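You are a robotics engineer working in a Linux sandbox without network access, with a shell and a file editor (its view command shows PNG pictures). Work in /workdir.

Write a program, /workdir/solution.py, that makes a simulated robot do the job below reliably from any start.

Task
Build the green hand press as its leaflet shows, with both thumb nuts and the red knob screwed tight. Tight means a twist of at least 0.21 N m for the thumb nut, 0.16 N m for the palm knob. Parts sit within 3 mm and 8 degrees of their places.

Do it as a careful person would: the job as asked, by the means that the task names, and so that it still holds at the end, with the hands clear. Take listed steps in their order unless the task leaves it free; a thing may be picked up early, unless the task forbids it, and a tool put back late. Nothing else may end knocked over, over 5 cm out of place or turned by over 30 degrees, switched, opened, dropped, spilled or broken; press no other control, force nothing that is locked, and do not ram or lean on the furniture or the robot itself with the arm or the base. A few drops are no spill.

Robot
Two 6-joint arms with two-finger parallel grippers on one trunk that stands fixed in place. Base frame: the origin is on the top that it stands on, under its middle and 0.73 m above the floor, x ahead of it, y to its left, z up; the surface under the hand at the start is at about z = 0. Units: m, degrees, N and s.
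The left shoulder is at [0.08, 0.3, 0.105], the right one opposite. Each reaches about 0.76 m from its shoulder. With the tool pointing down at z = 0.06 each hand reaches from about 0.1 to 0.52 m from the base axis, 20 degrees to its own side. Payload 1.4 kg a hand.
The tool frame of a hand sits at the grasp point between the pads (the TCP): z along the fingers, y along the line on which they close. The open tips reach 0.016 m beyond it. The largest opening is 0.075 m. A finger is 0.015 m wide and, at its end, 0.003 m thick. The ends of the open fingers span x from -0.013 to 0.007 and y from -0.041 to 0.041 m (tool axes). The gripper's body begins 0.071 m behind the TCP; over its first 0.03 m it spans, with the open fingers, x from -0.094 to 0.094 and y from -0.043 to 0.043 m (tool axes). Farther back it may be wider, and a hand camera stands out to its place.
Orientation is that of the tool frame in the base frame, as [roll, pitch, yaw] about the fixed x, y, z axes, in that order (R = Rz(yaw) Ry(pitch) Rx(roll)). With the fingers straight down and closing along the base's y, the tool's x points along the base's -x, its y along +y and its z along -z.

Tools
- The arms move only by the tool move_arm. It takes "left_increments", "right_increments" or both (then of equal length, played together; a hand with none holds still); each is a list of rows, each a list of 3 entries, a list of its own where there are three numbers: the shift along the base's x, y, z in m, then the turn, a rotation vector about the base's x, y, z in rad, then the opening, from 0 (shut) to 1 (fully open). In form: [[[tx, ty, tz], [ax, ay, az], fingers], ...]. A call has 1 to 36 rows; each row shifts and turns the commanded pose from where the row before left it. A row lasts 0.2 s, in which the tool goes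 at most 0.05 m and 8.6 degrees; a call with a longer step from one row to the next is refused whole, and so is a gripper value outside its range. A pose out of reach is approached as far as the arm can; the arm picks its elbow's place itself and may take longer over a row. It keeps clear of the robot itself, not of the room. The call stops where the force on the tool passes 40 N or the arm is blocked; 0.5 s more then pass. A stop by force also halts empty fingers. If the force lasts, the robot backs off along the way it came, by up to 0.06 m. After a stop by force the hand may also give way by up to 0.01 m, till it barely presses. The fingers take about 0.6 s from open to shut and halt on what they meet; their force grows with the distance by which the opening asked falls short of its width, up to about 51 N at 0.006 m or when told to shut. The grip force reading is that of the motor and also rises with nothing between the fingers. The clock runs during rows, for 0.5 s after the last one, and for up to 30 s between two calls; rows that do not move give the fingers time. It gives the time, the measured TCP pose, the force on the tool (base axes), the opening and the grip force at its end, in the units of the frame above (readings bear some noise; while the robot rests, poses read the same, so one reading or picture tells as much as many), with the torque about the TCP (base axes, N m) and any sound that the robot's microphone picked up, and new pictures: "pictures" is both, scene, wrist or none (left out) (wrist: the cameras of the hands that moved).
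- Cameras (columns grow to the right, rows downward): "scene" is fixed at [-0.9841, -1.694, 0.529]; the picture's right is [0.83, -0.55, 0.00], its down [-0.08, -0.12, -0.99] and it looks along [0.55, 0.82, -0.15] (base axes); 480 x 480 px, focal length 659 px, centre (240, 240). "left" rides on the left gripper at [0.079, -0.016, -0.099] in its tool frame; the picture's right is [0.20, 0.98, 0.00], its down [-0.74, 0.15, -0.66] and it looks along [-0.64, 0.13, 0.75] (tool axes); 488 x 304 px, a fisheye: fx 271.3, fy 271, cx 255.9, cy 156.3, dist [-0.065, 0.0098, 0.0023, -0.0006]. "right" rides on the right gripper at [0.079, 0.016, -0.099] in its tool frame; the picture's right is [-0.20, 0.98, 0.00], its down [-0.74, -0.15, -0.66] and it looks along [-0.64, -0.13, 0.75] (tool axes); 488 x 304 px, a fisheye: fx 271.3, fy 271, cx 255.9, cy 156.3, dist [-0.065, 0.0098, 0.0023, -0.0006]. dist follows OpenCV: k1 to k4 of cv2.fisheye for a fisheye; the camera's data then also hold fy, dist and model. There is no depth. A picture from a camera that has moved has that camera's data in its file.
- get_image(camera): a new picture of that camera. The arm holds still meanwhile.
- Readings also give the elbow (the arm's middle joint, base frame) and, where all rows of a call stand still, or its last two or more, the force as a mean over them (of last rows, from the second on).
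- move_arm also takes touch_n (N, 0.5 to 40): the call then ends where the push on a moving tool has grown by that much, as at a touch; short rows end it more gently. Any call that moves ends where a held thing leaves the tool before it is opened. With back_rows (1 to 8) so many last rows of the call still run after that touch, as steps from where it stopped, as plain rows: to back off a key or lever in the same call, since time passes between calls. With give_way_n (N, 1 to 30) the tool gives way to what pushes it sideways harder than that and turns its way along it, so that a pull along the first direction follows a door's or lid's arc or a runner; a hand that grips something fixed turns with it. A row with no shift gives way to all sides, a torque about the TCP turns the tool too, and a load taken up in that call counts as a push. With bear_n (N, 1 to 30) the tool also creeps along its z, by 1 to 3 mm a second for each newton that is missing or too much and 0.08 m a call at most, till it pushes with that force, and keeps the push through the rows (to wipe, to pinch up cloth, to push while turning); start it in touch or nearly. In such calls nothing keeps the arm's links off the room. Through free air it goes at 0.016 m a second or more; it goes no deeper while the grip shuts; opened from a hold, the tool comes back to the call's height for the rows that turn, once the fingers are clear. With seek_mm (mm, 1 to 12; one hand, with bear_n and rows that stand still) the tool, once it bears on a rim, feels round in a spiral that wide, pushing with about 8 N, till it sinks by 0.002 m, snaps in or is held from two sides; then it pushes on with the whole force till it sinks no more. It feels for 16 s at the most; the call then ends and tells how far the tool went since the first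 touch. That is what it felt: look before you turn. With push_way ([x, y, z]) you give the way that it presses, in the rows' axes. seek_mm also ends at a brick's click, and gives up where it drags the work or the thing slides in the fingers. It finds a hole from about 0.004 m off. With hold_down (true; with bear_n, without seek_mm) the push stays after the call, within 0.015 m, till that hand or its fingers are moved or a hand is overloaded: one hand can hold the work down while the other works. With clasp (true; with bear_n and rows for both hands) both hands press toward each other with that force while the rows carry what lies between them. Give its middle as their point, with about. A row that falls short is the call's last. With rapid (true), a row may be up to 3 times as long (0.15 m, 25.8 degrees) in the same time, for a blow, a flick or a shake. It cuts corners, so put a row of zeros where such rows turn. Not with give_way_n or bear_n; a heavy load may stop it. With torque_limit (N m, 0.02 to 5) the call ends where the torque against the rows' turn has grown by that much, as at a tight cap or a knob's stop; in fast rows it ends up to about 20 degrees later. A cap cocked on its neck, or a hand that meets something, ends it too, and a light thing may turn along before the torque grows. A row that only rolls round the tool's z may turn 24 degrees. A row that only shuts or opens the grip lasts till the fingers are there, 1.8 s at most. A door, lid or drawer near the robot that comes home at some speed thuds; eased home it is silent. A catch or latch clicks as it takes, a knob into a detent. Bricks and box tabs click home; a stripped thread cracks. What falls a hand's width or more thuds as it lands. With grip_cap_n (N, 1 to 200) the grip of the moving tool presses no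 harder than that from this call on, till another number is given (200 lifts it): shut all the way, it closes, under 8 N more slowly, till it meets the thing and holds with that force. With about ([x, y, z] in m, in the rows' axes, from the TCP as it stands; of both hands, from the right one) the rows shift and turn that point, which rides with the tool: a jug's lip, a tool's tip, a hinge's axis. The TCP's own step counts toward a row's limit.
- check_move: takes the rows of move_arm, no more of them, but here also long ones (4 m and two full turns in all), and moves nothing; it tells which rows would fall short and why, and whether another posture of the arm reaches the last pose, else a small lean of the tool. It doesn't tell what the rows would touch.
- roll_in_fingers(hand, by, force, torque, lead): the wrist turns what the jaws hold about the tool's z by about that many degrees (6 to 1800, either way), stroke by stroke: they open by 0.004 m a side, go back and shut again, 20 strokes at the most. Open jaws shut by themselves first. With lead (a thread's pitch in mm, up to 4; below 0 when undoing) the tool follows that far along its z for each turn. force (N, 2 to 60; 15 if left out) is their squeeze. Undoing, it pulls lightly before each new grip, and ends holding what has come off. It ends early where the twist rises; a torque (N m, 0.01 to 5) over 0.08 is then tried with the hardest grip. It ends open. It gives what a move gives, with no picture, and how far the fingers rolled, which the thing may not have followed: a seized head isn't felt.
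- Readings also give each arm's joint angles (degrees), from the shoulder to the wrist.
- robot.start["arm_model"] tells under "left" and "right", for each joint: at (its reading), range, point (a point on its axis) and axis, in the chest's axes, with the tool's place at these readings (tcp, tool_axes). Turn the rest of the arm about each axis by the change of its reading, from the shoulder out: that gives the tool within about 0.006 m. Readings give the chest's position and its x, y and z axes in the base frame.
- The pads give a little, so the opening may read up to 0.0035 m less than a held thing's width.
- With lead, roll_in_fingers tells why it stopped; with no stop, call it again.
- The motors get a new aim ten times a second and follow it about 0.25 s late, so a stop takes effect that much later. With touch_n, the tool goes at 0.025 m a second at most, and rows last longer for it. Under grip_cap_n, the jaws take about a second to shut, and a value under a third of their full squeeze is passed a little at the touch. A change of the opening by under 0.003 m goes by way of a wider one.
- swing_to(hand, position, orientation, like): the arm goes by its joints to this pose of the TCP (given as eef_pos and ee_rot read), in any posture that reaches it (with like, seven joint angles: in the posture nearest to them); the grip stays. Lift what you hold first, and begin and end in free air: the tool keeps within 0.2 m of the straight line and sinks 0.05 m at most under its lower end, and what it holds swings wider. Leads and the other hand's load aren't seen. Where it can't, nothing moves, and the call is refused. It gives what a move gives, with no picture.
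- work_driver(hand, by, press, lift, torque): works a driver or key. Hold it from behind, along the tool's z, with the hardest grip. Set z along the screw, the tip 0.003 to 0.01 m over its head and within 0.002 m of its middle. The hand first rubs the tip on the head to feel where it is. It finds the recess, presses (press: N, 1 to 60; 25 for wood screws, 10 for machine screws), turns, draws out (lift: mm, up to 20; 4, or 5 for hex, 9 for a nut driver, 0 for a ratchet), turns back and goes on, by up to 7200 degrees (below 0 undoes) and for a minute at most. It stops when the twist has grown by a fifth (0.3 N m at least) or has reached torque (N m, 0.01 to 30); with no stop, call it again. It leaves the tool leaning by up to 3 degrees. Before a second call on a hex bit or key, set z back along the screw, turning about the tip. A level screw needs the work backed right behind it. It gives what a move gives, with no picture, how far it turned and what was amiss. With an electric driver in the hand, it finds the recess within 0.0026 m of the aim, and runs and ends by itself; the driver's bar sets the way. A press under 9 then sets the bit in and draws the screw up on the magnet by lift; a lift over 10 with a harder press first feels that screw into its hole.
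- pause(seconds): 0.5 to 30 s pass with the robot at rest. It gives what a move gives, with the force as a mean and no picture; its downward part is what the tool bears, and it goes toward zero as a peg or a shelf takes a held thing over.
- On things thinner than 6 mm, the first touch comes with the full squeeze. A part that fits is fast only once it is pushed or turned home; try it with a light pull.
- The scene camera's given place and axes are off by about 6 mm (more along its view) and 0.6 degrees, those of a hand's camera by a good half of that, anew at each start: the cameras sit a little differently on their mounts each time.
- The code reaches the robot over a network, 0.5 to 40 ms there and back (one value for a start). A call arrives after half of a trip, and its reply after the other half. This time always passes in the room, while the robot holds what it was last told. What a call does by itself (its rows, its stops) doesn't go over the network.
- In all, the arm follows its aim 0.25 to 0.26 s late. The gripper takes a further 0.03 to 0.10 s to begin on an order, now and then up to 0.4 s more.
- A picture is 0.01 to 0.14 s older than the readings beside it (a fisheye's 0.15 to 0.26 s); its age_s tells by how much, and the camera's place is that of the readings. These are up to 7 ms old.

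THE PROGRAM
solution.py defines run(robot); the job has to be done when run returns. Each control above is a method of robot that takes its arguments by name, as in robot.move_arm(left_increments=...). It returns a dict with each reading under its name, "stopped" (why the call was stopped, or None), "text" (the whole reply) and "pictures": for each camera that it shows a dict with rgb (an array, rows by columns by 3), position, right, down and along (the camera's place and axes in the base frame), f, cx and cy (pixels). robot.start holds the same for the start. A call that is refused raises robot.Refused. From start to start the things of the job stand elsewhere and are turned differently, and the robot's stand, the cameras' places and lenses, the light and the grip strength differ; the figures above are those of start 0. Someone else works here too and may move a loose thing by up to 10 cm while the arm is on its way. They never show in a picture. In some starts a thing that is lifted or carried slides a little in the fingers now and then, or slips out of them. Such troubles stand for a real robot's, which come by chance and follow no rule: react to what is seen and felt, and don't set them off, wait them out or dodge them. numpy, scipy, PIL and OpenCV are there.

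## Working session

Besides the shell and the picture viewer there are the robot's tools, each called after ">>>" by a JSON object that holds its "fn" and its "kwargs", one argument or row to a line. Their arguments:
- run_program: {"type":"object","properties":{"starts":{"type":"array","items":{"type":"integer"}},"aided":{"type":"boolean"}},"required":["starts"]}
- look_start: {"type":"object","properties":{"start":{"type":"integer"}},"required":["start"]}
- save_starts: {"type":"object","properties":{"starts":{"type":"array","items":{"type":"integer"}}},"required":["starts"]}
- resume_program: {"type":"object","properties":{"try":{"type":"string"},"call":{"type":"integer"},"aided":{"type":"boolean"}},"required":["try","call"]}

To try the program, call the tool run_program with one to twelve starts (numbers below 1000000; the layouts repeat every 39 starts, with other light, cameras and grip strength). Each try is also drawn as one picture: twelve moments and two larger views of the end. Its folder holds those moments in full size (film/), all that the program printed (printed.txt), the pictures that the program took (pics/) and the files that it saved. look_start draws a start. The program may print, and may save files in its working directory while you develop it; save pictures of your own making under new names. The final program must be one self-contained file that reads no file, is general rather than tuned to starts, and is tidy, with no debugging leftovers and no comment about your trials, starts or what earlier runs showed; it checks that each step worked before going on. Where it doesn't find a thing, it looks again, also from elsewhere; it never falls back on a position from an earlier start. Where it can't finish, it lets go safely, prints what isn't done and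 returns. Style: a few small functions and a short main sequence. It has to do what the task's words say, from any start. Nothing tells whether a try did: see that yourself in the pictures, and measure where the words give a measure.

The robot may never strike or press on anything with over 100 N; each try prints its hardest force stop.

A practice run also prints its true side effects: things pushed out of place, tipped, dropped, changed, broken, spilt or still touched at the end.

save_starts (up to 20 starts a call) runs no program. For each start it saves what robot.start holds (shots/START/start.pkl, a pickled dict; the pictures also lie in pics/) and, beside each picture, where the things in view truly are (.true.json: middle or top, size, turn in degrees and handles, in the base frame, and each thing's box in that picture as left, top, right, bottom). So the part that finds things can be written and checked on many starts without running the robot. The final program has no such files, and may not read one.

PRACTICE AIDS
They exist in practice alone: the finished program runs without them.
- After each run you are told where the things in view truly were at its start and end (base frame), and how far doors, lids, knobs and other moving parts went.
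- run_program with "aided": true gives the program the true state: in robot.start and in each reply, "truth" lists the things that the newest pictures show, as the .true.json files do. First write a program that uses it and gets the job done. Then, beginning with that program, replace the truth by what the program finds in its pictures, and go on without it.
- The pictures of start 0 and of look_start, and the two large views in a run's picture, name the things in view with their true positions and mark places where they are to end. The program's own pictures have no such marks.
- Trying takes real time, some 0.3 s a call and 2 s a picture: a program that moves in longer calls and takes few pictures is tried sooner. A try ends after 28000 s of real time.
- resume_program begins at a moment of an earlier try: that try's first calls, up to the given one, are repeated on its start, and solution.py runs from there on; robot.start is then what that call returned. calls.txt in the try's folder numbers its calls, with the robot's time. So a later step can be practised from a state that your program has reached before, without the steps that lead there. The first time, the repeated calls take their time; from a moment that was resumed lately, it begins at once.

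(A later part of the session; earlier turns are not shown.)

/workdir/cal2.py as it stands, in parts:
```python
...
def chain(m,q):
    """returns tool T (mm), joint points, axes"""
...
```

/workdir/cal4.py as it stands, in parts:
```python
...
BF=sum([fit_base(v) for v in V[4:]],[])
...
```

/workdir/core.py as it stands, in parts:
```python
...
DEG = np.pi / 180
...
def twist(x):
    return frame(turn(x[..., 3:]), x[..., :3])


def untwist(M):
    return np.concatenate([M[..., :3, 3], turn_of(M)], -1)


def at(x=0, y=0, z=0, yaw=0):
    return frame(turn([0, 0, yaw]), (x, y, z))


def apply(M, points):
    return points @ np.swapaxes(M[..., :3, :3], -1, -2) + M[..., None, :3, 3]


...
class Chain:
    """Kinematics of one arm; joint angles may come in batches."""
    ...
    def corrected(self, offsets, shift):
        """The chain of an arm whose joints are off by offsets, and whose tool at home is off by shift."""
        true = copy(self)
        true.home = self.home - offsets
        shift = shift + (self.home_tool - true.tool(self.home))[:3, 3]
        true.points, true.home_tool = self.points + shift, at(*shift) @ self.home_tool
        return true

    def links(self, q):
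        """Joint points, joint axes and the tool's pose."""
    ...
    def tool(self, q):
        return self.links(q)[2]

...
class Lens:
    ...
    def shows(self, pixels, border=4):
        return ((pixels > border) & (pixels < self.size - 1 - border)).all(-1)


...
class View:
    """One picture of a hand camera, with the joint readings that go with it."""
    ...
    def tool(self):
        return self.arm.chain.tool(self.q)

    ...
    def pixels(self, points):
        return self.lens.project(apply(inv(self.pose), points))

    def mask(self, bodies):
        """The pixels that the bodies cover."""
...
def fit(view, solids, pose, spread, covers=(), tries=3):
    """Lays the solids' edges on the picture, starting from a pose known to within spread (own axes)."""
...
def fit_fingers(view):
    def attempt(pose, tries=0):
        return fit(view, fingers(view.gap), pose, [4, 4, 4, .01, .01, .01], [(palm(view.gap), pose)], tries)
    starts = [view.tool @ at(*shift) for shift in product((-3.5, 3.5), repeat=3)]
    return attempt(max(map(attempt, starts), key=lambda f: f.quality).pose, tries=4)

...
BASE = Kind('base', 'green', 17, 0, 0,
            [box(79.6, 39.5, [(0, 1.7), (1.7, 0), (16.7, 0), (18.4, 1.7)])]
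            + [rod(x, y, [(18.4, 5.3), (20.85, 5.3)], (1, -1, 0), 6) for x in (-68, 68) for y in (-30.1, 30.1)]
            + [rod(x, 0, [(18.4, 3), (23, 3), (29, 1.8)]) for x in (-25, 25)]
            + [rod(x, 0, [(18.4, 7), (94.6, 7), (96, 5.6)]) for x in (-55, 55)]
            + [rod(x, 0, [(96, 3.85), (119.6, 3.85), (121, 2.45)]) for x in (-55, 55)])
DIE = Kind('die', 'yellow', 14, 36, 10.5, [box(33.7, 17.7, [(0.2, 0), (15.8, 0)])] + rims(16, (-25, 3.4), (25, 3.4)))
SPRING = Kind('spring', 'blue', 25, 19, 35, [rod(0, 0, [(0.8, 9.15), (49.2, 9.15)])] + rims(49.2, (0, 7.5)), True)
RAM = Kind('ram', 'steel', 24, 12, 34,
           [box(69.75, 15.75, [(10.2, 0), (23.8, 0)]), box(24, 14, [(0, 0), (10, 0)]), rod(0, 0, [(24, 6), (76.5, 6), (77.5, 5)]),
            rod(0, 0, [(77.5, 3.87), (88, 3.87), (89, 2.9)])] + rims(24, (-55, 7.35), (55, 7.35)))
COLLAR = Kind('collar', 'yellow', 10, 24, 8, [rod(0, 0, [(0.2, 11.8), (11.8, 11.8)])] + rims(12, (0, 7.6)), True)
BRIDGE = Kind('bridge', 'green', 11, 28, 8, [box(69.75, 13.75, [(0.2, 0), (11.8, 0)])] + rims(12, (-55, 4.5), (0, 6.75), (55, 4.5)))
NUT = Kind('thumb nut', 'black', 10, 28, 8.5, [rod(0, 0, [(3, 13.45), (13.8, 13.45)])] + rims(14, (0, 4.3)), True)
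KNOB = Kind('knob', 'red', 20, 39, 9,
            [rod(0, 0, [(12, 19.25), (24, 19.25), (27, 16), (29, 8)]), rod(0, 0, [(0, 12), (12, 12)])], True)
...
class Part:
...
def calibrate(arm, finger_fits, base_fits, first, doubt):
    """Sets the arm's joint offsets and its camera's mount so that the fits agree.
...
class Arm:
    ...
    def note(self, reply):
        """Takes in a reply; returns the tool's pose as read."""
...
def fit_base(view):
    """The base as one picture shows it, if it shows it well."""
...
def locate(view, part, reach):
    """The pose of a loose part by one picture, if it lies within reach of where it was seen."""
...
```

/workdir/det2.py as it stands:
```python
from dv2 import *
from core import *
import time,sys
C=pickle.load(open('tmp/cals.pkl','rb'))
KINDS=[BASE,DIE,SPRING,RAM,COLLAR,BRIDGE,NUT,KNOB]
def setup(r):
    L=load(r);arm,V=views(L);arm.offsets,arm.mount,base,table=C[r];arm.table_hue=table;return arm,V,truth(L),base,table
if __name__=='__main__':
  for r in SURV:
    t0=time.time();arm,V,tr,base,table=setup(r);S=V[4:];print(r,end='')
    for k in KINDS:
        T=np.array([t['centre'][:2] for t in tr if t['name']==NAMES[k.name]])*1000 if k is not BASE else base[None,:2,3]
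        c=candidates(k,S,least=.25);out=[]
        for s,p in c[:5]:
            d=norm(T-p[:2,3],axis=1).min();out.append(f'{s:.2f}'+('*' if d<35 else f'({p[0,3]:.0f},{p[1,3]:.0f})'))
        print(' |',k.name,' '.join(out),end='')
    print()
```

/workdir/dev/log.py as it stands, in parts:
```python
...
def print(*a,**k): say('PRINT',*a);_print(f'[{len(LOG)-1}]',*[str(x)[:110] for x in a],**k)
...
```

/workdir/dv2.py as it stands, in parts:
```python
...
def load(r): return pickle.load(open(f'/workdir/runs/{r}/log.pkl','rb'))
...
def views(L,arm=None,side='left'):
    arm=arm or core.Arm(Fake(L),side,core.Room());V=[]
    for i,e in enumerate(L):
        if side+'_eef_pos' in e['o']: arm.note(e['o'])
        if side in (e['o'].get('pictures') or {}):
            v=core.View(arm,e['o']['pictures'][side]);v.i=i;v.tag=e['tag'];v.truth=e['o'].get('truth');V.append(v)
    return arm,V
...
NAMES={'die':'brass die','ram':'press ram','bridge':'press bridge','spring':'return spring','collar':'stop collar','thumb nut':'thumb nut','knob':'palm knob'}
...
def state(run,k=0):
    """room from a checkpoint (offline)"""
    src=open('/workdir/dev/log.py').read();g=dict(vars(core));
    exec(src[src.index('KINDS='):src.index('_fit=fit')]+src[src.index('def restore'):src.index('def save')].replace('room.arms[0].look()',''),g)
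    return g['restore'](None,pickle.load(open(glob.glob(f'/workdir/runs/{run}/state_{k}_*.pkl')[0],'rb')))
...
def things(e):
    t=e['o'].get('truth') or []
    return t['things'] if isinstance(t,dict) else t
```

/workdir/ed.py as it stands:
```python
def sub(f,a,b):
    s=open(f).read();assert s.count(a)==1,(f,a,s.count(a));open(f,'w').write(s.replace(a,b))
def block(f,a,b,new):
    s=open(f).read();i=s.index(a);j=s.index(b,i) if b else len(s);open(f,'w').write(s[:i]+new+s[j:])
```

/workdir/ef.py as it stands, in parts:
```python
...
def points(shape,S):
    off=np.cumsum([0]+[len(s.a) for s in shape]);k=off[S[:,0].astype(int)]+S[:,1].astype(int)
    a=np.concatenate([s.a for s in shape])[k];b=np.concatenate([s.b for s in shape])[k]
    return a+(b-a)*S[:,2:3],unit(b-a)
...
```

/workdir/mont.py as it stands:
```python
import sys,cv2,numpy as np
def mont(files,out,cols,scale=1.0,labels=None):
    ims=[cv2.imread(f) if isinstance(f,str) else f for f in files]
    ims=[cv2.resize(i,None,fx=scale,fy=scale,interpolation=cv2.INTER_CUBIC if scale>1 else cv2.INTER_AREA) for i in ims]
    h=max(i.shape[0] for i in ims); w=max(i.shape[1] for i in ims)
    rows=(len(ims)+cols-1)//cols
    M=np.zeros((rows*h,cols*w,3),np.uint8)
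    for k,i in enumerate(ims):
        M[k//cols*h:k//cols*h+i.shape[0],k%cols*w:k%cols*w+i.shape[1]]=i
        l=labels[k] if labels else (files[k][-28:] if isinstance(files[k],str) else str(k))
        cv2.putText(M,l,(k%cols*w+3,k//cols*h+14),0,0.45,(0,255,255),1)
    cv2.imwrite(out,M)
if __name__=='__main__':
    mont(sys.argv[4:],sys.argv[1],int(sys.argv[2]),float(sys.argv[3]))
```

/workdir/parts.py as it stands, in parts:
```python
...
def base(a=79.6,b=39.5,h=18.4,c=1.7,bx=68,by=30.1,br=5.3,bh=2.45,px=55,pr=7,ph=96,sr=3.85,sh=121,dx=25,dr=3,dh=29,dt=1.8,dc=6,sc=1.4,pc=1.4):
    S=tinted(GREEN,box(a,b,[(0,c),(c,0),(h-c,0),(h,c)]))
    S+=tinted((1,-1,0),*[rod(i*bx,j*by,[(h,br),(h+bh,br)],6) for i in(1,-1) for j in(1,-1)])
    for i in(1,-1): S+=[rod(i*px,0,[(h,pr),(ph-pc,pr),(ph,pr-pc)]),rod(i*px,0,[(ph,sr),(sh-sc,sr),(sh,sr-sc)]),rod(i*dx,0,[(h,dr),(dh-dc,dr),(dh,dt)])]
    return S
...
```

```bash
cd /workdir
wc -l cal*.py; cat cal5.py | head -60; python3 - <<'E'
import json,glob,numpy as np
out=[]
for s in range(39):
    th={}
    for f in glob.glob(f'shots/{s}/pics/*.true.json'):
        t=json.load(open(f));t=t['things'] if isinstance(t,dict) else t
        for x in t: th[(x['name'],tuple(x['centre']))]=x
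    for (n,c),x in th.items():
        if n in('brass die','press ram','press bridge','return spring','stop collar','thumb nut','palm knob'):
            c=np.array(c)*1000;rl=np.hypot(c[0]-60,c[1]-300);rr=np.hypot(c[0]-60,c[1]+300)
            out.append((s,n,c[0],c[1],rl,rr))
print(len(out))
print([(s,n[-6:],int(x),int(y),int(rl),int(rr)) for s,n,x,y,rl,rr in out if rl>500])
print([(s,n[-6:],int(x),int(y),int(rl)) for s,n,x,y,rl,rr in out if rl<150])
E
```

```text
  13 cal1.py
  24 cal2.py
  35 cal3.py
  34 cal4.py
  38 cal5.py
 144 total
from det2 import *
import core,os
def scales(fits, jitter):
    spreads = [inv(f.firmness + 1e-3 * np.eye(6)) + np.diag(np.square(jitter)) for f in fits]
    return inv(np.linalg.cholesky(spreads)), inv([f.M for f in fits])
def cal(arm,finger_fits,base_fits,first,model,extra):
    hand_scales, hands = scales(finger_fits, [.2, .2, .2, .003, .003, .003])
    base_scales, bases = scales(base_fits, [.8, .8, .8, .004, .004, .004])
    readings = np.array([f.view.readings for f in base_fits])
    spread = np.array([2.5 * DEG] * 6 + [3.5] * 3 + [0.5 * DEG] * 3 + [100, 100, 1]+list(extra))
    def unpack(x):
        x = x * spread
        return model(arm,readings,x[:6],x[15:])@arm.given_mount @ twist(x[6:12]),arm.given_mount @ twist(x[6:12]), at(*first[:2, 3] + x[12:14], 0, np.arctan2(first[1, 0], first[0, 0]) + x[14])
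    def misses(x):
        cameras, mount, base = unpack(x)
        return np.r_[x, (hand_scales @ untwist(hands @ inv(mount))[..., None]).ravel(),(base_scales @ untwist(bases @ inv(cameras) @ base)[..., None]).ravel()]
    x = least_squares(misses, np.zeros(len(spread)), loss='soft_l1').x
    s=least_squares(misses, x, loss='cauchy', f_scale=2)
    cameras,mount,base=unpack(s.x);x=s.x*spread
    return s.cost,x[:6]/DEG,x[15:],base,np.array([sh(inv(base)@c@f.M) for c,f in zip(cameras,base_fits)])
def joint(arm,q,o,e): return at(z=e[0])@arm.chain.tool(q+o)
def mix(arm,q,o,e):
    T=arm.chain.tool(q+o);T[:,:3,3]+=e[1]*(arm.chain.tool(q)[:,:3,3]-T[:,:3,3]);return at(z=e[0])@T
def flex(arm,q,o,e):
    p,a,T=arm.chain.links(q);g=np.array([0,0,-1.]);w=lambda c,k:(np.cross(c-p[:,k],g)*a[:,k]).sum(1)/300
    c=apply(T,np.array([[-44,0,-90.]]))[:,0];d=np.zeros_like(q)
    d[:,1]=e[1]*(w(c,1)+w(p[:,2],1)+w(p[:,3],1));d[:,2]=e[2]*(w(c,2)+w(p[:,3],2));d[:,3]=e[3]*w(c,3);d[:,4]=e[4]*w(c,4)
    return at(z=e[0])@arm.chain.tool(q+o+d)
def data(r):
    L=load(r);arm,V=views(L);FF=[fit_fingers(v) for v in V[1:3]];arm.mount=inv(FF[1].M)
    if r in C: arm.offsets,_,b,_=C[r]
    else: arm.offsets=np.array([0,.34,-1,-2.4,-1,-1.1])*DEG;b=at(363.4,184.9,0,np.pi/2)
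    arm.room.built=[Part(BASE,b)];return arm,FF,sum([fit_base(v) for v in V[4:]],[]),b
if __name__=='__main__':
  for r in ['012_start0','011_start0','009_start12','009_start13','009_start9']:
    D=data(r);print(r,len(D[2]))
    for m,e in((joint,[10]),(mix,[10,1]),(flex,[10,.02,.02,.02,.02])):
        c,o,x,b,res=cal(*D,m,e);print(' ',m.__name__,round(c,1),o,x*(1 if m is not flex else [1,57,57,57,57]),b[:2,3],'rms',np.sqrt((res**2).mean(0)))
384
[(2, 'mb nut', 359, -124, 518, 346), (3, 'bridge', 467, 9, 500, 511), (5, 'mb nut', 370, -206, 593, 323), (6, 'spring', 473, 761, 618, 1138), (7, 'bridge', 444, -59, 525, 453), (11, 'mb nut', 452, -25, 509, 478), (13, 'mb nut', 500, -147, 627, 465), (14, 'ss die', 402, -96, 523, 398), (19, 'mb nut', 464, -103, 570, 449), (20, 'bridge', 431, -168, 597, 393), (21, 'collar', 590, 395, 538, 874), (23, 'bridge', 429, -87, 534, 426), (29, 'bridge', 328, -136, 511, 314), (30, 'bridge', 407, -60, 500, 421), (33, 'bridge', 413, -78, 517, 417), (36, 'ss die', 481, -21, 529, 505), (37, 'mb nut', 496, -23, 542, 516), (38, 'bridge', 295, -165, 521, 271), (38, 'spring', 435, -68, 525, 440)]
[(2, 'ss die', 107, 180, 128), (3, 'collar', 157, 193, 144), (4, 'spring', 161, 296, 101), (7, 'ss ram', 155, 362, 113), (8, 'collar', 140, 244, 97), (10, 'spring', 174, 264, 119), (11, 'ss ram', 191, 234, 146), (12, 'm knob', 169, 259, 116), (14, 'm knob', 190, 368, 146), (15, 'collar', 155, 232, 116), (18, 'spring', 167, 261, 113), (19, 'collar', 160, 228, 123), (20, 'ss die', 149, 213, 124), (21, 'spring', 161, 212, 133), (22, 'collar', 141, 254, 93), (25, 'collar', 93, 168, 136), (26, 'ss die', 189, 227, 148), (28, 'ss ram', 152, 416, 148), (29, 'mb nut', 172, 235, 129), (31, 'mb nut', 154, 234, 114), (37, 'ss die', 164, 218, 132)]
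```

```bash
cd /workdir; export OMP_NUM_THREADS=1; cat > fl1.py <<'E'
# collect fits of resting parts with truth, from runs
import sys
from dv2 import *
from core import *
import core
K={NAMES[k.name]:k for k in(DIE,SPRING,RAM,COLLAR,BRIDGE,NUT,KNOB)}
for r in sys.argv[1:]:
    L=load(r);room=state(r,0);arm=room.arms[0];base=room.built[0];out=[];FF=[];BF=[]
    n=0;end=int(glob.glob(f'runs/{r}/state_0_*')[0].split('_')[-1][:-4])
    lastq=None
    for i,e in enumerate(L):
        if 'left_eef_pos' in e['o']: arm.note(e['o'])
        if e['call']!='get_image' or 'left' not in e['o']['pictures']: continue
        v=View(arm,e['o']['pictures']['left']);n+=1
        if n<=3: f=fit_fingers(v);FF.append((f.M,f.firmness,f.quality));continue
        if lastq is not None and abs(v.q-lastq).max()<4*DEG: continue
        lastq=v.q
        if i<=end:
            for f in fit_base(v): BF.append((v.q,f.M,f.firmness,f.quality))
        for x in things(e):
            k=K.get(x['name'])
            if k is None or x['tilt']>0: continue
            c=np.array(x['centre'])*1000;h=k.points[:,2].max()
            if abs(c[2]-h/2)>2: continue
            P=at(c[0],c[1],0,x['yaw']*DEG)
            px=v.pixels(apply(P,k.points))
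            if not v.lens.shows(px,10).all() or norm(c-v.pose[:3,3])>380: continue
            if v.mask([v.hand])[np.int32(px[:,1]),np.int32(px[:,0])].mean()>.05: continue
            room.loose=[]
            try: pose=locate(v,Part(k,P),30)
            except Trouble: continue
            f=fit(v,k.solids,pose,[6,6,10,.02,.02,.001 if k.round else .08],[v.hand])
            if f.quality>.5: out.append((i,k.name,v.q,P,f.M,f.firmness,f.quality,pose))
    pickle.dump(dict(parts=out,FF=FF,BF=BF,start={k:v for k,v in L[0]['o'].items() if k!='pictures'},mount=arm.given_mount,base=base.pose),open(f'tmp/fl_{r}.pkl','wb'))
    print(r,len(out),len(BF))
    for i,n,q,P,M,H,ql,pose in out:
        T=arm.chain.tool(q);d=(pose-P)[:3,3]
        if np.hypot(T[0,3]-60,T[1,3]-300)>400 or norm(d)>5: print(' ',i,n,'q',np.round(q/DEG),'r',int(np.hypot(T[0,3]-60,T[1,3]-300)),'err',d,round(ql,2))
E
time python3 fl1.py 026_start0 026_start13 026_start5 026_start20 2>&1 | cut -c1-140
```

```text
026_start0 89 6
  15 thumb nut q [ -69.   10.   91.   73.   33. -102.] r 370 err [-0.36 -6.39  0.22] 0.82
  15 knob q [ -69.   10.   91.   73.   33. -102.] r 370 err [-1.78 -6.39  0.08] 0.92
  26 thumb nut q [ -0.  19.  83.  61. -49.  63.] r 406 err [-0.51 -0.9  -0.07] 0.91
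  50 spring q [-17.  21.  74.  70.  50. -83.] r 419 err [ 0.5   2.84 -0.05] 0.75
  50 collar q [-17.  21.  74.  70.  50. -83.] r 419 err [ 0.32  3.21 -0.01] 0.85
  56 die q [ 29.  -6. 118.  82.  11. -43.] r 174 err [-3.21  4.28  1.15] 0.88
  56 spring q [ 29.  -6. 118.  82.  11. -43.] r 174 err [-5.77  2.39  0.15] 0.77
  56 thumb nut q [ 29.  -6. 118.  82.  11. -43.] r 174 err [-7.21  2.13 -0.29] 0.93
  62 die q [ 31.  -7. 130.  70.  12. -46.] r 165 err [-2.06  4.8   1.63] 0.82
  62 thumb nut q [ 31.  -7. 130.  70.  12. -46.] r 165 err [-6.52  3.17 -0.13] 1.0
  82 bridge q [-70.  28.  71.  77.  19.  69.] r 403 err [ 0.11 -3.85  0.34] 0.98
  82 collar q [-70.  28.  71.  77.  19.  69.] r 403 err [-0.87 -0.15  0.51] 0.98
  82 knob q [-70.  28.  71.  77.  19.  69.] r 403 err [ 4.14 -5.13 -0.38] 0.87
  85 die q [-70.  28.  83.  65.  19.  69.] r 401 err [-2.53 -3.56  4.71] 0.98
  85 bridge q [-70.  28.  83.  65.  19.  69.] r 401 err [ 0.13 -3.57  0.29] 0.97
  85 collar q [-70.  28.  83.  65.  19.  69.] r 401 err [-0.78  0.14  0.91] 0.97
  85 knob q [-70.  28.  83.  65.  19.  69.] r 401 err [ 6.06 -4.7  -0.17] 0.91
  269 thumb nut q [-59. -12. 120.  53. -12. -27.] r 262 err [ 2.06 -9.76 -0.01] 0.99
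  269 knob q [-59. -12. 120.  53. -12. -27.] r 262 err [  2.17 -13.12  -0.38] 0.95
  272 collar q [-60. -11. 130.  42. -11. -27.] r 262 err [-2.39 -7.1   1.55] 0.85
  272 thumb nut q [-60. -11. 130.  42. -11. -27.] r 262 err [  4.55 -12.29  -0.02] 0.84
  272 knob q [-60. -11. 130.  42. -11. -27.] r 262 err [  4.22 -17.61  -0.31] 0.87
  344 thumb nut q [-11.  17.  80.  85.   0.   2.] r 295 err [-5.94  1.56 -0.25] 0.98
  374 thumb nut q [-29. -19. 126.  47. -18. -29.] r 261 err [ 0.95 -9.63  0.01] 0.94
  436 thumb nut q [-42.  50.  35.  86.   1.  -8.] r 457 err [-0.59 -2.5   0.12] 0.87
  436 knob q [-42.  50.  35.  86.   1.  -8.] r 457 err [-1.14 -2.34  0.06] 0.86
  439 thumb nut q [-42.  57.  34.  86.   1.  -8.] r 458 err [ 0.3  -2.76 -0.14] 0.81
  439 knob q [-42.  57.  34.  86.   1.  -8.] r 458 err [-1.15 -2.72  0.34] 0.71
  449 knob q [ -75.    5.   94.   83.   43. -112.] r 335 err [-1.72 -6.02 -0.02] 0.81
  563 thumb nut q [-34.  45.  45.  86.   1. -94.] r 474 err [ 0.08 -2.18  0.  ] 0.84
  566 thumb nut q [-34.  53.  42.  87.   1. -94.] r 477 err [-1.2  -2.28 -0.12] 0.83
  688 knob q [-53.  51.  32.  87.   1.   8.] r 462 err [-1.68 -3.22  0.52] 0.9
  691 knob q [-53.  57.  30.  88.   1.   8.] r 463 err [-1.39 -3.22  0.58] 0.78
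026_start13 130 6
  45 die q [-79.  -1.  99.  69.  11. -99.] r 326 err [ 4.17 -4.73  0.39] 0.87
  49 ram q [ -8.  -4.  87.  59.  18. 107.] r 405 err [2.55 3.95 0.76] 0.85
  49 spring q [ -8.  -4.  87.  59.  18. 107.] r 405 err [ 3.49  3.45 -0.04] 0.63
  49 spring q [ -8.  -4.  87.  59.  18. 107.] r 405 err [2.74 4.71 0.08] 0.79
  49 collar q [ -8.  -4.  87.  59.  18. 107.] r 405 err [ 3.25  3.91 -0.09] 0.92
  102 collar q [ 2. 20. 83. 78. -0.  7.] r 314 err [-4.39  4.28 -0.3 ] 0.93
  105 collar q [ 2. 20. 87. 74. -0.  7.] r 312 err [-3.49  4.36 -0.31] 0.99
  129 bridge q [-76.  21.  62.  64.  -8.  89.] r 471 err [ 1.99 -5.74  0.73] 0.97
  133 thumb nut q [-7. 30. 69. 81.  0. -3.] r 356 err [-3.1   4.83 -0.31] 0.91
  186 collar q [ 2. 22. 79. 81. -0. -2.] r 320 err [-4.13  3.55 -0.3 ] 0.94
  241 collar q [ 12.  22.  74.  80.  -0. -17.] r 341 err [-3.8   7.03 -0.29] 0.96
  287 collar q [-22.  32.  63.  82.  -0.  61.] r 400 err [ 0.48 -1.13  0.12] 0.84
  287 collar q [-22.  32.  63.  82.  -0.  61.] r 400 err [ 1.87 -1.38 -0.15] 0.7
  290 collar q [-22.  32.  77.  68.  -0.  61.] r 401 err [0.74 0.46 0.32] 0.81
  483 thumb nut q [-46.  43.  48.  85.  -0. -54.] r 435 err [ 2.75 -0.11  0.  ] 0.83
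  483 knob q [-46.  43.  48.  85.  -0. -54.] r 435 err [1.68 0.15 0.27] 0.6
  486 thumb nut q [-46.  41.  62.  74.  -0. -54.] r 430 err [ 2.9  -1.25  0.41] 0.78
  611 thumb nut q [-46.  60.  36.  42.  -3.   1.] r 623 err [ 13.3  -10.8    0.02] 0.64
  632 thumb nut q [-29.  37.  56.  77. -40.  96.] r 484 err [ 3.25 -4.24  0.09] 0.91
  652 thumb nut q [-40.  32.  66.  82. -32.  77.] r 416 err [ 1.79 -3.06 -0.15] 0.89
  707 thumb nut q [-46.  65.  26.  46.  -3.  -3.] r 634 err [ 13.81 -11.34   1.41] 0.59
026_start5 26 7
  26 collar q [ -1.   9.  98.  42. -40.  83.] r 422 err [2.88 0.18 0.05] 0.89
  26 collar q [ -1.   9.  98.  42. -40.  83.] r 422 err [1.23 0.15 0.03] 0.89
  26 thumb nut q [ -1.   9.  98.  42. -40.  83.] r 422 err [2.23 0.   0.08] 0.71
  57 collar q [-64.  35.  60.  84.  20.  83.] r 423 err [ 1.85 -0.96  0.07] 0.86
  57 thumb nut q [-64.  35.  60.  84.  20.  83.] r 423 err [ 0.49 -1.29  0.02] 0.81
  60 die q [-64.  35.  72.  73.  20.  83.] r 422 err [-0.71 -1.85  1.95] 0.97
  60 collar q [-64.  35.  72.  73.  20.  83.] r 422 err [ 3.09  0.02 -0.53] 0.81
  60 thumb nut q [-64.  35.  72.  73.  20.  83.] r 422 err [ 4.52 -2.63 -0.51] 0.85
026_start20 81 6
  25 collar q [-12.   3. 103.  63. -31.  55.] r 323 err [ 2.5  -4.33  0.14] 0.76
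  25 spring q [-12.   3. 103.  63. -31.  55.] r 323 err [ 2.8  -4.74  0.2 ] 0.69
  63 bridge q [-31.  25.  76.  54. -43. 107.] r 493 err [ 6.17 -5.3   0.84] 0.92
  63 spring q [-31.  25.  76.  54. -43. 107.] r 493 err [ 3.73 -4.27  0.04] 0.63
  78 spring q [-37. -19. 104.  58. -15. 108.] r 336 err [ 5.51 -7.06  0.01] 0.72
  78 collar q [-37. -19. 104.  58. -15. 108.] r 336 err [ 4.13 -6.74  0.02] 0.81
  92 knob q [-33. -37. 132.  77. -20. -66.] r 131 err [-1.04 -5.74  0.26] 0.86
  108 die q [-33.  -5. 111.  66. -33.  68.] r 293 err [ 2.19 -6.44  0.59] 0.92
  111 thumb nut q [  1.  26.  60.  75.   3. 101.] r 464 err [ 3.91  0.83 -0.  ] 0.66
  120 collar q [ -42.   12.   92.   46.   20. -110.] r 459 err [ 3.6  -2.44  0.08] 0.68
  120 thumb nut q [ -42.   12.   92.   46.   20. -110.] r 459 err [ 3.07 -2.36 -0.02] 0.56
  127 bridge q [-33.  36.  48.  62. -16. 110.] r 559 err [ 5.84 -5.62  0.44] 0.75
  127 spring q [-33.  36.  48.  62. -16. 110.] r 559 err [ 4.66 -4.92 -0.11] 0.62
  144 bridge q [-36.  16.  86.  58. -33. 100.] r 442 err [ 4.57 -6.97  0.86] 0.98
  144 collar q [-36.  16.  86.  58. -33. 100.] r 442 err [ 3.4  -6.96  0.06] 0.87
  152 thumb nut q [-14.  31.  61.  60.  39. -92.] r 502 err [ 2.56  3.81 -0.05] 0.84
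  156 spring q [-33. -38. 133.  76. -19. -62.] r 129 err [ 0.4  -5.28  0.45] 0.71
  156 knob q [-33. -38. 133.  76. -19. -62.] r 129 err [-1.52 -5.72  0.04] 0.83
real	1m25.197s
user	1m24.017s
sys	0m1.043s
```

```bash
cd /workdir; export OMP_NUM_THREADS=1; cat > fl2.py <<'E'
import sys
from dv2 import *
from core import *
def scales(Ms,Hs,jitter):
    return inv(np.linalg.cholesky([inv(H+1e-3*np.eye(6))+np.diag(np.square(jitter)) for H in Hs])),inv(Ms)
G=np.array([0,0,-1.])
def torques(ch,q):
    p,a,T=ch.links(q);w=lambda c:(np.cross(c[:,None]-p,G)*a).sum(-1)/300
    hand=w(apply(T,np.array([[-35,0,-120.]]))[:,0]);wr=w(p[:,3])*[1,1,1,0,0,0];el=w(p[:,2])*[1,1,0,0,0,0]
    return hand,wr,el
class D:
    def __init__(s,r):
        d=pickle.load(open(f'tmp/fl_{r}.pkl','rb'));s.__dict__.update(d);s.r=r;s.ch=Chain(d['start'],'left')
        s.hs,s.h=scales([f[0] for f in s.FF],[f[1] for f in s.FF],[.2,.2,.2,.003,.003,.003])
        s.bs,s.b=scales([f[1] for f in s.BF],[f[2] for f in s.BF],[.8,.8,.8,.004,.004,.004]);s.bq=np.array([f[0] for f in s.BF])
        s.ps,s.p=scales([f[4] for f in s.parts],[f[5] for f in s.parts],[.8,.8,.8,.05,.05,5]);s.pq=np.array([f[2] for f in s.parts]);s.P=np.array([f[3] for f in s.parts])
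        s.tq=[torques(s.ch,q) for q in(s.bq,s.pq)];s.t0=torques(s.ch,s.ch.home[None])
spread=np.r_[np.array([.7,1,1,3,3,3])*DEG,[3]*3,[3.5]*3,[.5*DEG]*3,100,100,.5]
def sag(t,e):
    hand,wr,el=t
    return (hand*np.r_[0,e[0],e[1],e[2],e[3],0]+wr*np.r_[0,e[4],e[5],0,0,0]+el*np.r_[0,e[6],0,0,0,0])*DEG
def cams(d,x,e):
    o,shift,m,(dx,dy,yaw)=np.split(x*spread,[6,9,15]);ch=d.ch.corrected(o,shift);mount=d.mount@twist(m)
    base=at(*d.base[:2,3]+[dx,dy],0,np.arctan2(d.base[1,0],d.base[0,0])+yaw)
    return mount,base,[ch.tool(q+sag(t,e)-sag(d.t0,e))@mount for q,t in zip((d.bq,d.pq),d.tq)]
def misses(d,x,e,parts=1):
    mount,base,(cb,cp)=cams(d,x,e)
    return np.r_[x,(d.hs@untwist(d.h@inv(mount))[...,None]).ravel(),(d.bs@untwist(d.b@inv(cb)@base)[...,None]).ravel(),parts*(d.ps@untwist(d.p@inv(cp)@d.P)[...,None])[:,:3].ravel()]
def errs(d,x,e):
    mount,base,(cb,cp)=cams(d,x,e);pose=cp@inv(d.p);c=apply(pose,np.array([[0,0,10.]]))[:,0];eye=cp[:,:3,3];ray=c-eye
    return (eye+ray*((10-eye[:,2])/ray[:,2])[:,None]-d.P[:,:3,3])[:,:2]
Ds=[D(r) for r in sys.argv[1:]]
def solve(free,e0=np.zeros(7)):
    def un(z): e=e0.copy();e[free]=z[:len(free)];return e,z[len(free):].reshape(-1,18)
    def f(z): e,X=un(z);return np.concatenate([misses(d,x,e) for d,x in zip(Ds,X)]+[e/2])
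    z=least_squares(f,np.zeros(len(free)+18*len(Ds)),loss='soft_l1',max_nfev=12).x;s=least_squares(f,z,loss='cauchy',f_scale=2,max_nfev=15);return s.cost,*un(s.x)
if __name__=='__main__':
  for free in([],[0,1,2,3],[0,1,2,3,4,5,6]):
    c,e,X=solve(free);print('cost',round(c),'e',e)
    for d,x in zip(Ds,X):
        er=norm(errs(d,x,e),axis=1)
        xs=least_squares(lambda x:misses(d,x,e,0),x*0,loss='soft_l1').x;xs=least_squares(lambda x:misses(d,x,e,0),xs,loss='cauchy',f_scale=2).x;e2=norm(errs(d,xs,e),axis=1)
        print(' ',d.r,(x*spread)[:6]/DEG,(x*spread)[6:9],'err med/90/max',np.quantile(er,[.5,.9,1]),'self',np.quantile(e2,[.5,.9,1]),(xs*spread)[:6]/DEG)
E
time python3 fl2.py 026_start0 026_start13 026_start5 026_start20
```

```text
cost 526 e [0. 0. 0. 0. 0. 0. 0.]
  026_start0 [ 0.16  0.03 -0.48 -2.27 -1.4  -0.92] [ 1.99  0.53 -1.64] err med/90/max [1.46 3.42 6.46] self [ 3.06  6.51 16.95] [ 0.    0.43 -0.6  -2.82 -1.07 -0.96]
  026_start13 [-0.23 -0.13  0.26  3.49 -0.32  0.25] [ 1.29 -0.95 -1.73] err med/90/max [ 1.2   2.44 12.79] self [ 2.43  5.17 19.63] [ 0.   -0.31  0.69  2.82 -0.05  0.1 ]
  026_start5 [0.   0.03 0.07 0.14 0.46 3.99] [-0.01  0.3   0.15] err med/90/max [1.05 2.51 3.62] self [1.73 2.99 3.76] [0.   0.15 0.06 0.01 0.67 4.53]
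  026_start20 [-0.33 -0.22 -0.05 -0.28  1.69  0.68] [-0.65 -0.98 -1.13] err med/90/max [1.04 2.17 3.5 ] self [4.11 6.27 9.09] [-0.    0.56 -0.39 -0.94  1.78  0.43]
cost 642 e [0.52 0.5  0.39 0.22 0.   0.   0.  ]
  026_start0 [ 0.14 -0.16 -0.32 -2.33 -1.36 -0.96] [ 1.24  0.39 -0.12] err med/90/max [1.65 3.83 6.97] self [ 2.97  6.52 19.54] [ 0.    0.44 -0.47 -3.01 -1.04 -0.91]
  026_start13 [-0.13 -0.09  0.3   3.33 -0.35  0.1 ] [ 1.39 -0.34 -2.47] err med/90/max [1.17 2.36 6.11] self [2.31 5.   9.59] [ 0.   -0.27  0.64  2.79 -0.05  0.06]
  026_start5 [ 0.03 -0.04  0.04  0.19  0.48  3.93] [0.   0.14 0.19] err med/90/max [0.86 2.3  2.74] self [1.56 2.62 2.82] [ 0.    0.17  0.01 -0.03  0.65  4.53]
  026_start20 [-0.2  -0.29  0.02 -0.38  1.61  0.71] [-0.77 -0.52 -1.39] err med/90/max [0.99 1.93 2.66] self [3.87 6.42 8.05] [ 0.    0.62 -0.35 -1.    1.79  0.47]
cost 484 e [ 0.54  0.72  0.58  0.55  0.06 -0.07  0.14]
  026_start0 [ 0.17 -0.16 -0.2  -2.44 -1.32 -0.97] [ 1.44  0.26 -1.1 ] err med/90/max [1.3  3.45 7.47] self [ 2.85  6.44 20.33] [ 0.    0.41 -0.41 -3.05 -1.03 -0.89]
  026_start13 [-0.2  -0.27  0.45  3.33 -0.27  0.18] [ 1.24 -0.89 -1.73] err med/90/max [1.11 2.23 6.47] self [2.32 4.77 8.84] [ 0.   -0.28  0.65  2.78 -0.04  0.05]
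  026_start5 [-0.03 -0.05  0.03  0.16  0.51  4.01] [0.18 0.25 0.4 ] err med/90/max [0.82 2.09 2.43] self [1.58 2.55 3.59] [ 0.    0.17 -0.   -0.04  0.64  4.53]
  026_start20 [-0.29 -0.3   0.05 -0.39  1.72  0.74] [-0.81 -0.87 -1.45] err med/90/max [0.93 1.59 2.94] self [3.63 6.31 7.76] [ 0.    0.61 -0.29 -1.03  1.79  0.47]
real	0m36.593s
user	0m36.498s
sys	0m0.088s
```

```bash
cd /workdir; export OMP_NUM_THREADS=1; python3 - <<'E'
from ed import *
sub('fl1.py',"""    L=load(r);room=state(r,0);arm=room.arms[0];base=room.built[0];out=[];FF=[];BF=[]
    n=0;end=int(glob.glob(f'runs/{r}/state_0_*')[0].split('_')[-1][:-4])
""","""    L=load(r);out=[];FF=[];BF=[];n=0
    if r[:3] in('008','009'):
        arm,V=views(L);room=arm.room;ff=[fit_fingers(v) for v in V[0:3]];arm.mount=inv(max(ff,key=lambda f:f.quality).M);bf=[];end=1e9
        for v in V[4:]*2:
            b=fit_base(v)
            if b and not any(f.view is v for f in bf):
                bf+=b;room.built=room.built or [Part(BASE,b[0].pose)];room.built[0].pose=calibrate(arm,[f for f in ff if f.quality>.5],bf,room.built[0].pose,100)
        if len(bf)<3: print(r,'few');continue
        base=room.built[0];FF=[(f.M,f.firmness,f.quality) for f in ff if f.quality>.5];n=3
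    else:
        room=state(r,0);arm=room.arms[0];base=room.built[0];end=int(glob.glob(f'runs/{r}/state_0_*')[0].split('_')[-1][:-4])
""")
sub('fl1.py',"""    for i,n,q,P,M,H,ql,pose in out:
""","""    for i,n,q,P,M,H,ql,pose in []:
""")
E
python3 fl1.py 008_start6 009_start{3,7,9,12,21,24,34} 2>&1 | cut -c1-140; ls runs
```

```text
008_start6 few
009_start3 21 3
009_start7 17 4
009_start9 10 3
009_start12 12 3
009_start21 10 4
009_start24 few
009_start34 8 4
002_start1
004_start0
005_start0
006_start4
007_start0
007_start39
007_start78
008_start0
008_start6
009_start12
009_start13
009_start20
009_start21
009_start24
009_start3
009_start34
009_start5
009_start7
009_start9
010_start0
011_start0
012_start0
013_start3
014_start3
015_start3
016_start3
017_start3
018_start3
019_start3
020_start3
021_start3
022_start3
023_start3
024_start3
025_start3
026_start0
026_start13
026_start20
026_start5
```

```bash
cd /workdir; export OMP_NUM_THREADS=1; python3 fl1.py 015_start3 012_start0 2>&1 | tail -3; cat > fl3.py <<'E'
import sys
from dv2 import *
from core import *
def scales(Ms,Hs,jitter):
    return inv(np.linalg.cholesky([inv(H+1e-3*np.eye(6))+np.diag(np.square(jitter)) for H in Hs])),np.array(Ms)
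G=np.array([0,0,-1.])
def torques(ch,q):
    p,a,T=ch.links(q);w=lambda c:(np.cross(c[:,None]-p,G)*a).sum(-1)/300
    return w(apply(T,np.array([[-35,0,-120.]]))[:,0]),w(p[:,3])*[1,1,1,0,0,0],w(p[:,2])*[1,1,0,0,0,0]
KN=['base','die','spring','ram','collar','bridge','thumb nut','knob']
class D:
    def __init__(s,r):
        d=pickle.load(open(f'tmp/fl_{r}.pkl','rb'));s.__dict__.update(d);s.r=r;s.ch=Chain(d['start'],'left')
        s.hs,s.h=scales([f[0] for f in s.FF],[f[1] for f in s.FF],[.2,.2,.2,.003,.003,.003])
        s.bs,s.b=scales([f[1] for f in s.BF],[f[2] for f in s.BF],[.8,.8,.8,.004,.004,.004]);s.bq=np.array([f[0] for f in s.BF])
        s.ps,s.p=scales([f[4] for f in s.parts],[f[5]*.3 for f in s.parts],[1,1,1,.05,.05,5]);s.pq=np.array([f[2] for f in s.parts]);s.P=np.array([f[3] for f in s.parts])
        s.k=np.array([KN.index(f[1]) for f in s.parts])
        s.tq=[torques(s.ch,q) for q in(s.bq,s.pq)];s.t0=torques(s.ch,s.ch.home[None])
spread=np.r_[np.array([.7,1,1,3,3,3])*DEG,[3]*3,[3.5]*3,[.5*DEG]*3,100,100,.5]
def sag(t,e):
    hand,wr,el=t
    return (hand*np.r_[0,e[0],e[1],e[2],e[3],0]+wr*np.r_[0,e[4],e[5],0,0,0]+el*np.r_[0,e[6],0,0,0,0])*DEG
def scaled(M,s):
    M=M.copy();M[:,:3,3]*=(1+np.reshape(s,(-1,1))/100);return inv(M)
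def cams(d,x,e,sp):
    o,shift,m,(dx,dy,yaw)=np.split(x*sp,[6,9,15]);ch=d.ch.corrected(o,shift);mount=d.mount@twist(m)
    base=at(*d.base[:2,3]+[dx,dy],0,np.arctan2(d.base[1,0],d.base[0,0])+yaw)
    return mount,base,[ch.tool(q+sag(t,e)-sag(d.t0,e))@mount for q,t in zip((d.bq,d.pq),d.tq)]
def misses(d,x,e,parts=1,sp=spread):
    mount,base,(cb,cp)=cams(d,x,e,sp)
    return np.r_[x,(d.hs@untwist(inv(d.h)@inv(mount))[...,None]).ravel(),(d.bs@untwist(scaled(d.b,e[7])@inv(cb)@base)[...,None]).ravel(),parts*(d.ps@untwist(scaled(d.p,e[7+d.k])@inv(cp)@d.P)[...,None])[:,:3].ravel()]
def errs(d,x,e,sp=spread):
    mount,base,(cb,cp)=cams(d,x,e,sp);pose=cp@scaled(d.p,e[7+d.k]);c=apply(pose,np.array([[0,0,10.]]))[:,0];eye=cp[:,:3,3];ray=c-eye
    return (eye+ray*((10-eye[:,2])/ray[:,2])[:,None]-d.P[:,:3,3])[:,:2]
def solve(Ds,free,e0=np.zeros(15)):
    e=e0.copy();X=np.zeros((len(Ds),18));n=len(free)
    for it in range(14):
        H=np.zeros((n+X.size,)*2);g=np.zeros(len(H));cost=0
        for i,(d,x) in enumerate(zip(Ds,X)):
            r=misses(d,x,e);J=np.array([(misses(d,x,e+1e-4*np.eye(15)[k])-r)/1e-4 for k in free]+[(misses(d,x+1e-5*u,e)-r)/1e-5 for u in np.eye(18)]).T
            w=1/(1+(r/2)**2) if it>4 else 1/np.sqrt(1+r*r);w[:18]=1;ix=np.r_[:n,n+18*i+np.arange(18)]
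            H[np.ix_(ix,ix)]+=J.T@(J*w[:,None]);g[ix]+=J.T@(w*r);cost+=2*np.log1p((r/2)**2).sum()
        H[:n,:n]+=np.eye(n)/4;g[:n]+=e[free]/4
        z=-np.linalg.solve(H,g);e[free]+=z[:n];X+=z[n:].reshape(-1,18)
    return cost,e,X,np.sqrt(np.diag(inv(H))[:n])
def self_cal(d,e,sp):
    xs=least_squares(lambda x:misses(d,x,e,0,sp),np.zeros(18),loss='soft_l1').x;return least_squares(lambda x:misses(d,x,e,0,sp),xs,loss='cauchy',f_scale=2).x
Ds=[D(f[7:-4]) for f in sorted(glob.glob('tmp/fl_*.pkl'))]
if __name__=='__main__':
  for free in([],[0,1,2,3],list(range(7)),list(range(15))):
    c,e,X,sd=solve(Ds,free);print('cost',round(c),'e',e,'\n   sd',sd)
  for d,x in zip(Ds,X): print(' ',d.r,(x*spread)[:6]/DEG,(x*spread)[6:9],(x*spread)[9:12],(x*spread)[12:15]/DEG,np.quantile(norm(errs(d,x,e),axis=1),[.5,.9,1]))
E
time python3 fl3.py
```

```text
           ~~~~~~~~~~~~^^^^^^^^^^^^^^^^^^^^^^^^^^^^^^^^^^^^^^^^^^^^^^^^^^^^^^^^^^^^^^^^^^^^^^^^^^^^^^^^^^^
  File "<string>", line 7, in restore
KeyError: 'as_read'
cost 499 e [0. 0. 0. 0. 0. 0. 0. 0. 0. 0. 0. 0. 0. 0. 0.] 
   sd []
cost 379 e [1.01 0.04 2.31 4.2  0.   0.   0.   0.   0.   0.   0.   0.   0.   0.   0.  ] 
   sd [0.09 0.29 0.34 0.29]
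cost 378 e [ 0.38  0.8   1.82  4.24 -0.47 -1.03  1.1   0.    0.    0.    0.    0.    0.    0.    0.  ] 
   sd [0.55 0.67 0.49 0.29 1.18 1.12 1.23]
cost 367 e [ 0.34  0.89  1.73  4.26 -0.4  -1.13  1.04  0.05  0.98  0.53  0.51  0.06  0.48 -0.03  0.69] 
   sd [0.56 0.68 0.5  0.29 1.18 1.13 1.23 0.08 0.28 0.35 0.2  0.31 0.31 0.34 0.32]
  009_start12 [-0.77 -0.03  0.1   4.85  2.08 -0.42] [0.47 0.43 1.4 ] [ 2.9  -1.04  3.48] [ 0.5  -0.23  0.18] [293.86 665.81 742.93]
  009_start21 [ 0.05 -0.12  0.07 -0.98  0.23  1.38] [-0.09  0.18  1.57] [2.29 1.42 2.59] [0.07 0.18 0.46] [210.6 332.7 500.9]
  009_start3 [-0.05 -0.3   0.66 -1.67 -1.07  6.07] [-0.79 -1.71  0.65] [ 0.88 -1.09  8.74] [ 0.08 -0.09  0.04] [ 231.96  997.34 7736.42]
  009_start34 [ 0.07 -0.24  0.48  1.2  -0.61  3.79] [-0.08 -1.62  1.  ] [ 1.62 -1.33 -2.25] [0.12 0.08 0.3 ] [246.73 503.61 505.1 ]
  009_start7 [ 0.26 -0.34  0.33  1.12 -0.99 -3.33] [0.41 0.12 2.67] [1.99 3.3  4.69] [0.24 0.12 0.22] [ 183.1   613.36 4382.77]
  009_start9 [-1.12 -0.07 -0.12 -0.06  3.12  0.46] [-0.52 -1.34  0.87] [-0.08  1.34 -1.18] [ 0.09 -0.18  0.1 ] [ 404.69 1879.75 3801.73]
  015_start3 [-0.05 -0.45 -0.41 -0.61 -1.04  6.41] [-1.05 -2.46  0.84] [ 1.64 -0.9   8.76] [ 0.09 -0.37  0.35] [  210.55   700.93 28820.96]
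  026_start0 [ 0.13 -0.26  0.32 -2.93 -1.23 -0.5 ] [ 1.67 -0.21  0.62] [ 3.61 -0.45 -2.65] [ 0.15 -0.56  0.2 ] [  263.97  1102.8  80696.3 ]
  026_start13 [-0.25 -0.49  0.85  2.99 -0.14  0.61] [ 1.22 -1.49  1.58] [4.31 1.34 9.98] [-0.17 -0.24  0.19] [ 232.06  512.07 4644.1 ]
  026_start20 [-0.38 -0.36  0.36 -0.71  1.72  0.7 ] [-0.58 -0.62  1.56] [ 0.7  -2.86  4.71] [ 0.26  0.   -0.19] [ 243.5   531.33 1976.35]
  026_start5 [-0.2  -0.31  0.07  0.27  0.56  4.45] [ 1.14 -0.63  1.71] [-0.7  -2.76 -0.63] [ 0.06 -0.21  0.37] [  261.17   697.29 14622.99]
real	0m29.477s
user	0m29.354s
sys	0m0.068s
```

```bash
cd /workdir; export OMP_NUM_THREADS=1; sed -i 's/pose=cp@scaled(d.p,e\[7+d.k\]);/pose=cp@inv(scaled(d.p,e[7+d.k]));/' fl3.py; cat > fl4.py <<'E'
from fl3 import *
c,e,X,sd=solve(Ds,[0,2,3],np.r_[0,.5,np.zeros(13)]);print(c,e,sd)
print(np.array([(x*spread)[:9]/np.r_[[DEG]*6,1,1,1] for x in X]))
def ev(name,e,sp):
    E=[norm(errs(d,self_cal(d,e,sp),e,sp),axis=1) for d in Ds];a=np.concatenate(E)
    print(name,np.quantile(a,[.5,.9,.99,1]),np.array([np.median(x) for x in E]))
a=np.concatenate([norm(errs(d,x,e),axis=1) for d,x in zip(Ds,X)]);print('truth cal',np.quantile(a,[.5,.9,.99,1]))
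ev('now',e*0,spread)
ev('flex',e,spread)
for a,b in((.5,2),(.3,1.5),(.2,1.5),(.3,3)):
    sp=spread.copy();sp[:3]=a*DEG;sp[6:9]=b;ev(f'flex {a} {b}',e,sp)
E
time python3 fl4.py
```

```text
380.3511486807598 [1.   0.5  1.87 4.16 0.   0.   0.   0.   0.   0.   0.   0.   0.   0.   0.  ] [0.08 0.19 0.29]
[[-0.75 -0.09  0.09  4.94  2.05 -0.45  0.35  0.37  1.11]
 [ 0.05 -0.19 -0.02 -0.82  0.19  1.35 -0.12  0.26  1.23]
 [-0.04 -0.23  0.48 -1.49 -1.13  6.05 -0.52 -1.52  0.1 ]
 [ 0.08 -0.31  0.5   1.26 -0.59  3.79 -0.25 -1.66  0.74]
 [ 0.26 -0.41  0.28  1.24 -0.99 -3.33  0.38  0.01  2.4 ]
 [-1.12 -0.12 -0.16  0.06  3.07  0.4  -0.53 -1.46  0.63]
 [-0.08 -0.48 -0.39 -0.61 -1.04  6.41 -1.09 -2.46  0.82]
 [ 0.15 -0.3   0.29 -2.88 -1.25 -0.53  1.56 -0.18  0.49]
 [-0.24 -0.66  0.85  3.06 -0.17  0.59  0.94 -1.42  1.49]
 [-0.35 -0.49  0.31 -0.6   1.72  0.67 -0.91 -0.73  1.51]
 [-0.2  -0.36  0.09  0.26  0.56  4.44  1.03 -0.59  1.71]]
truth cal [1.04 2.16 4.95 7.17]
now [ 2.97  5.89 11.47 19.63] [4.44 0.87 3.61 2.52 1.86 5.57 3.41 3.06 2.43 4.11 1.73]
flex [ 2.4   4.92  8.82 15.39] [4.08 0.83 2.99 1.99 1.59 5.34 2.84 1.93 2.62 2.53 1.38]
flex 0.5 2 [ 2.33  4.86  8.97 15.64] [4.06 0.73 3.12 1.97 1.51 5.3  2.78 2.13 2.43 2.61 1.4 ]
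flex 0.3 1.5 [ 2.33  4.86  9.17 15.79] [4.08 0.72 3.16 1.96 1.42 5.32 2.72 2.29 2.28 2.63 1.4 ]
flex 0.2 1.5 [ 2.35  4.87  9.26 15.95] [4.1  0.72 3.17 1.96 1.39 5.32 2.69 2.33 2.15 2.62 1.44]
flex 0.3 3 [ 2.32  4.86  9.07 16.07] [4.06 0.7  3.17 1.96 1.45 5.31 2.74 2.25 2.31 2.61 1.39]
real	0m48.755s
user	0m48.684s
sys	0m0.060s
```

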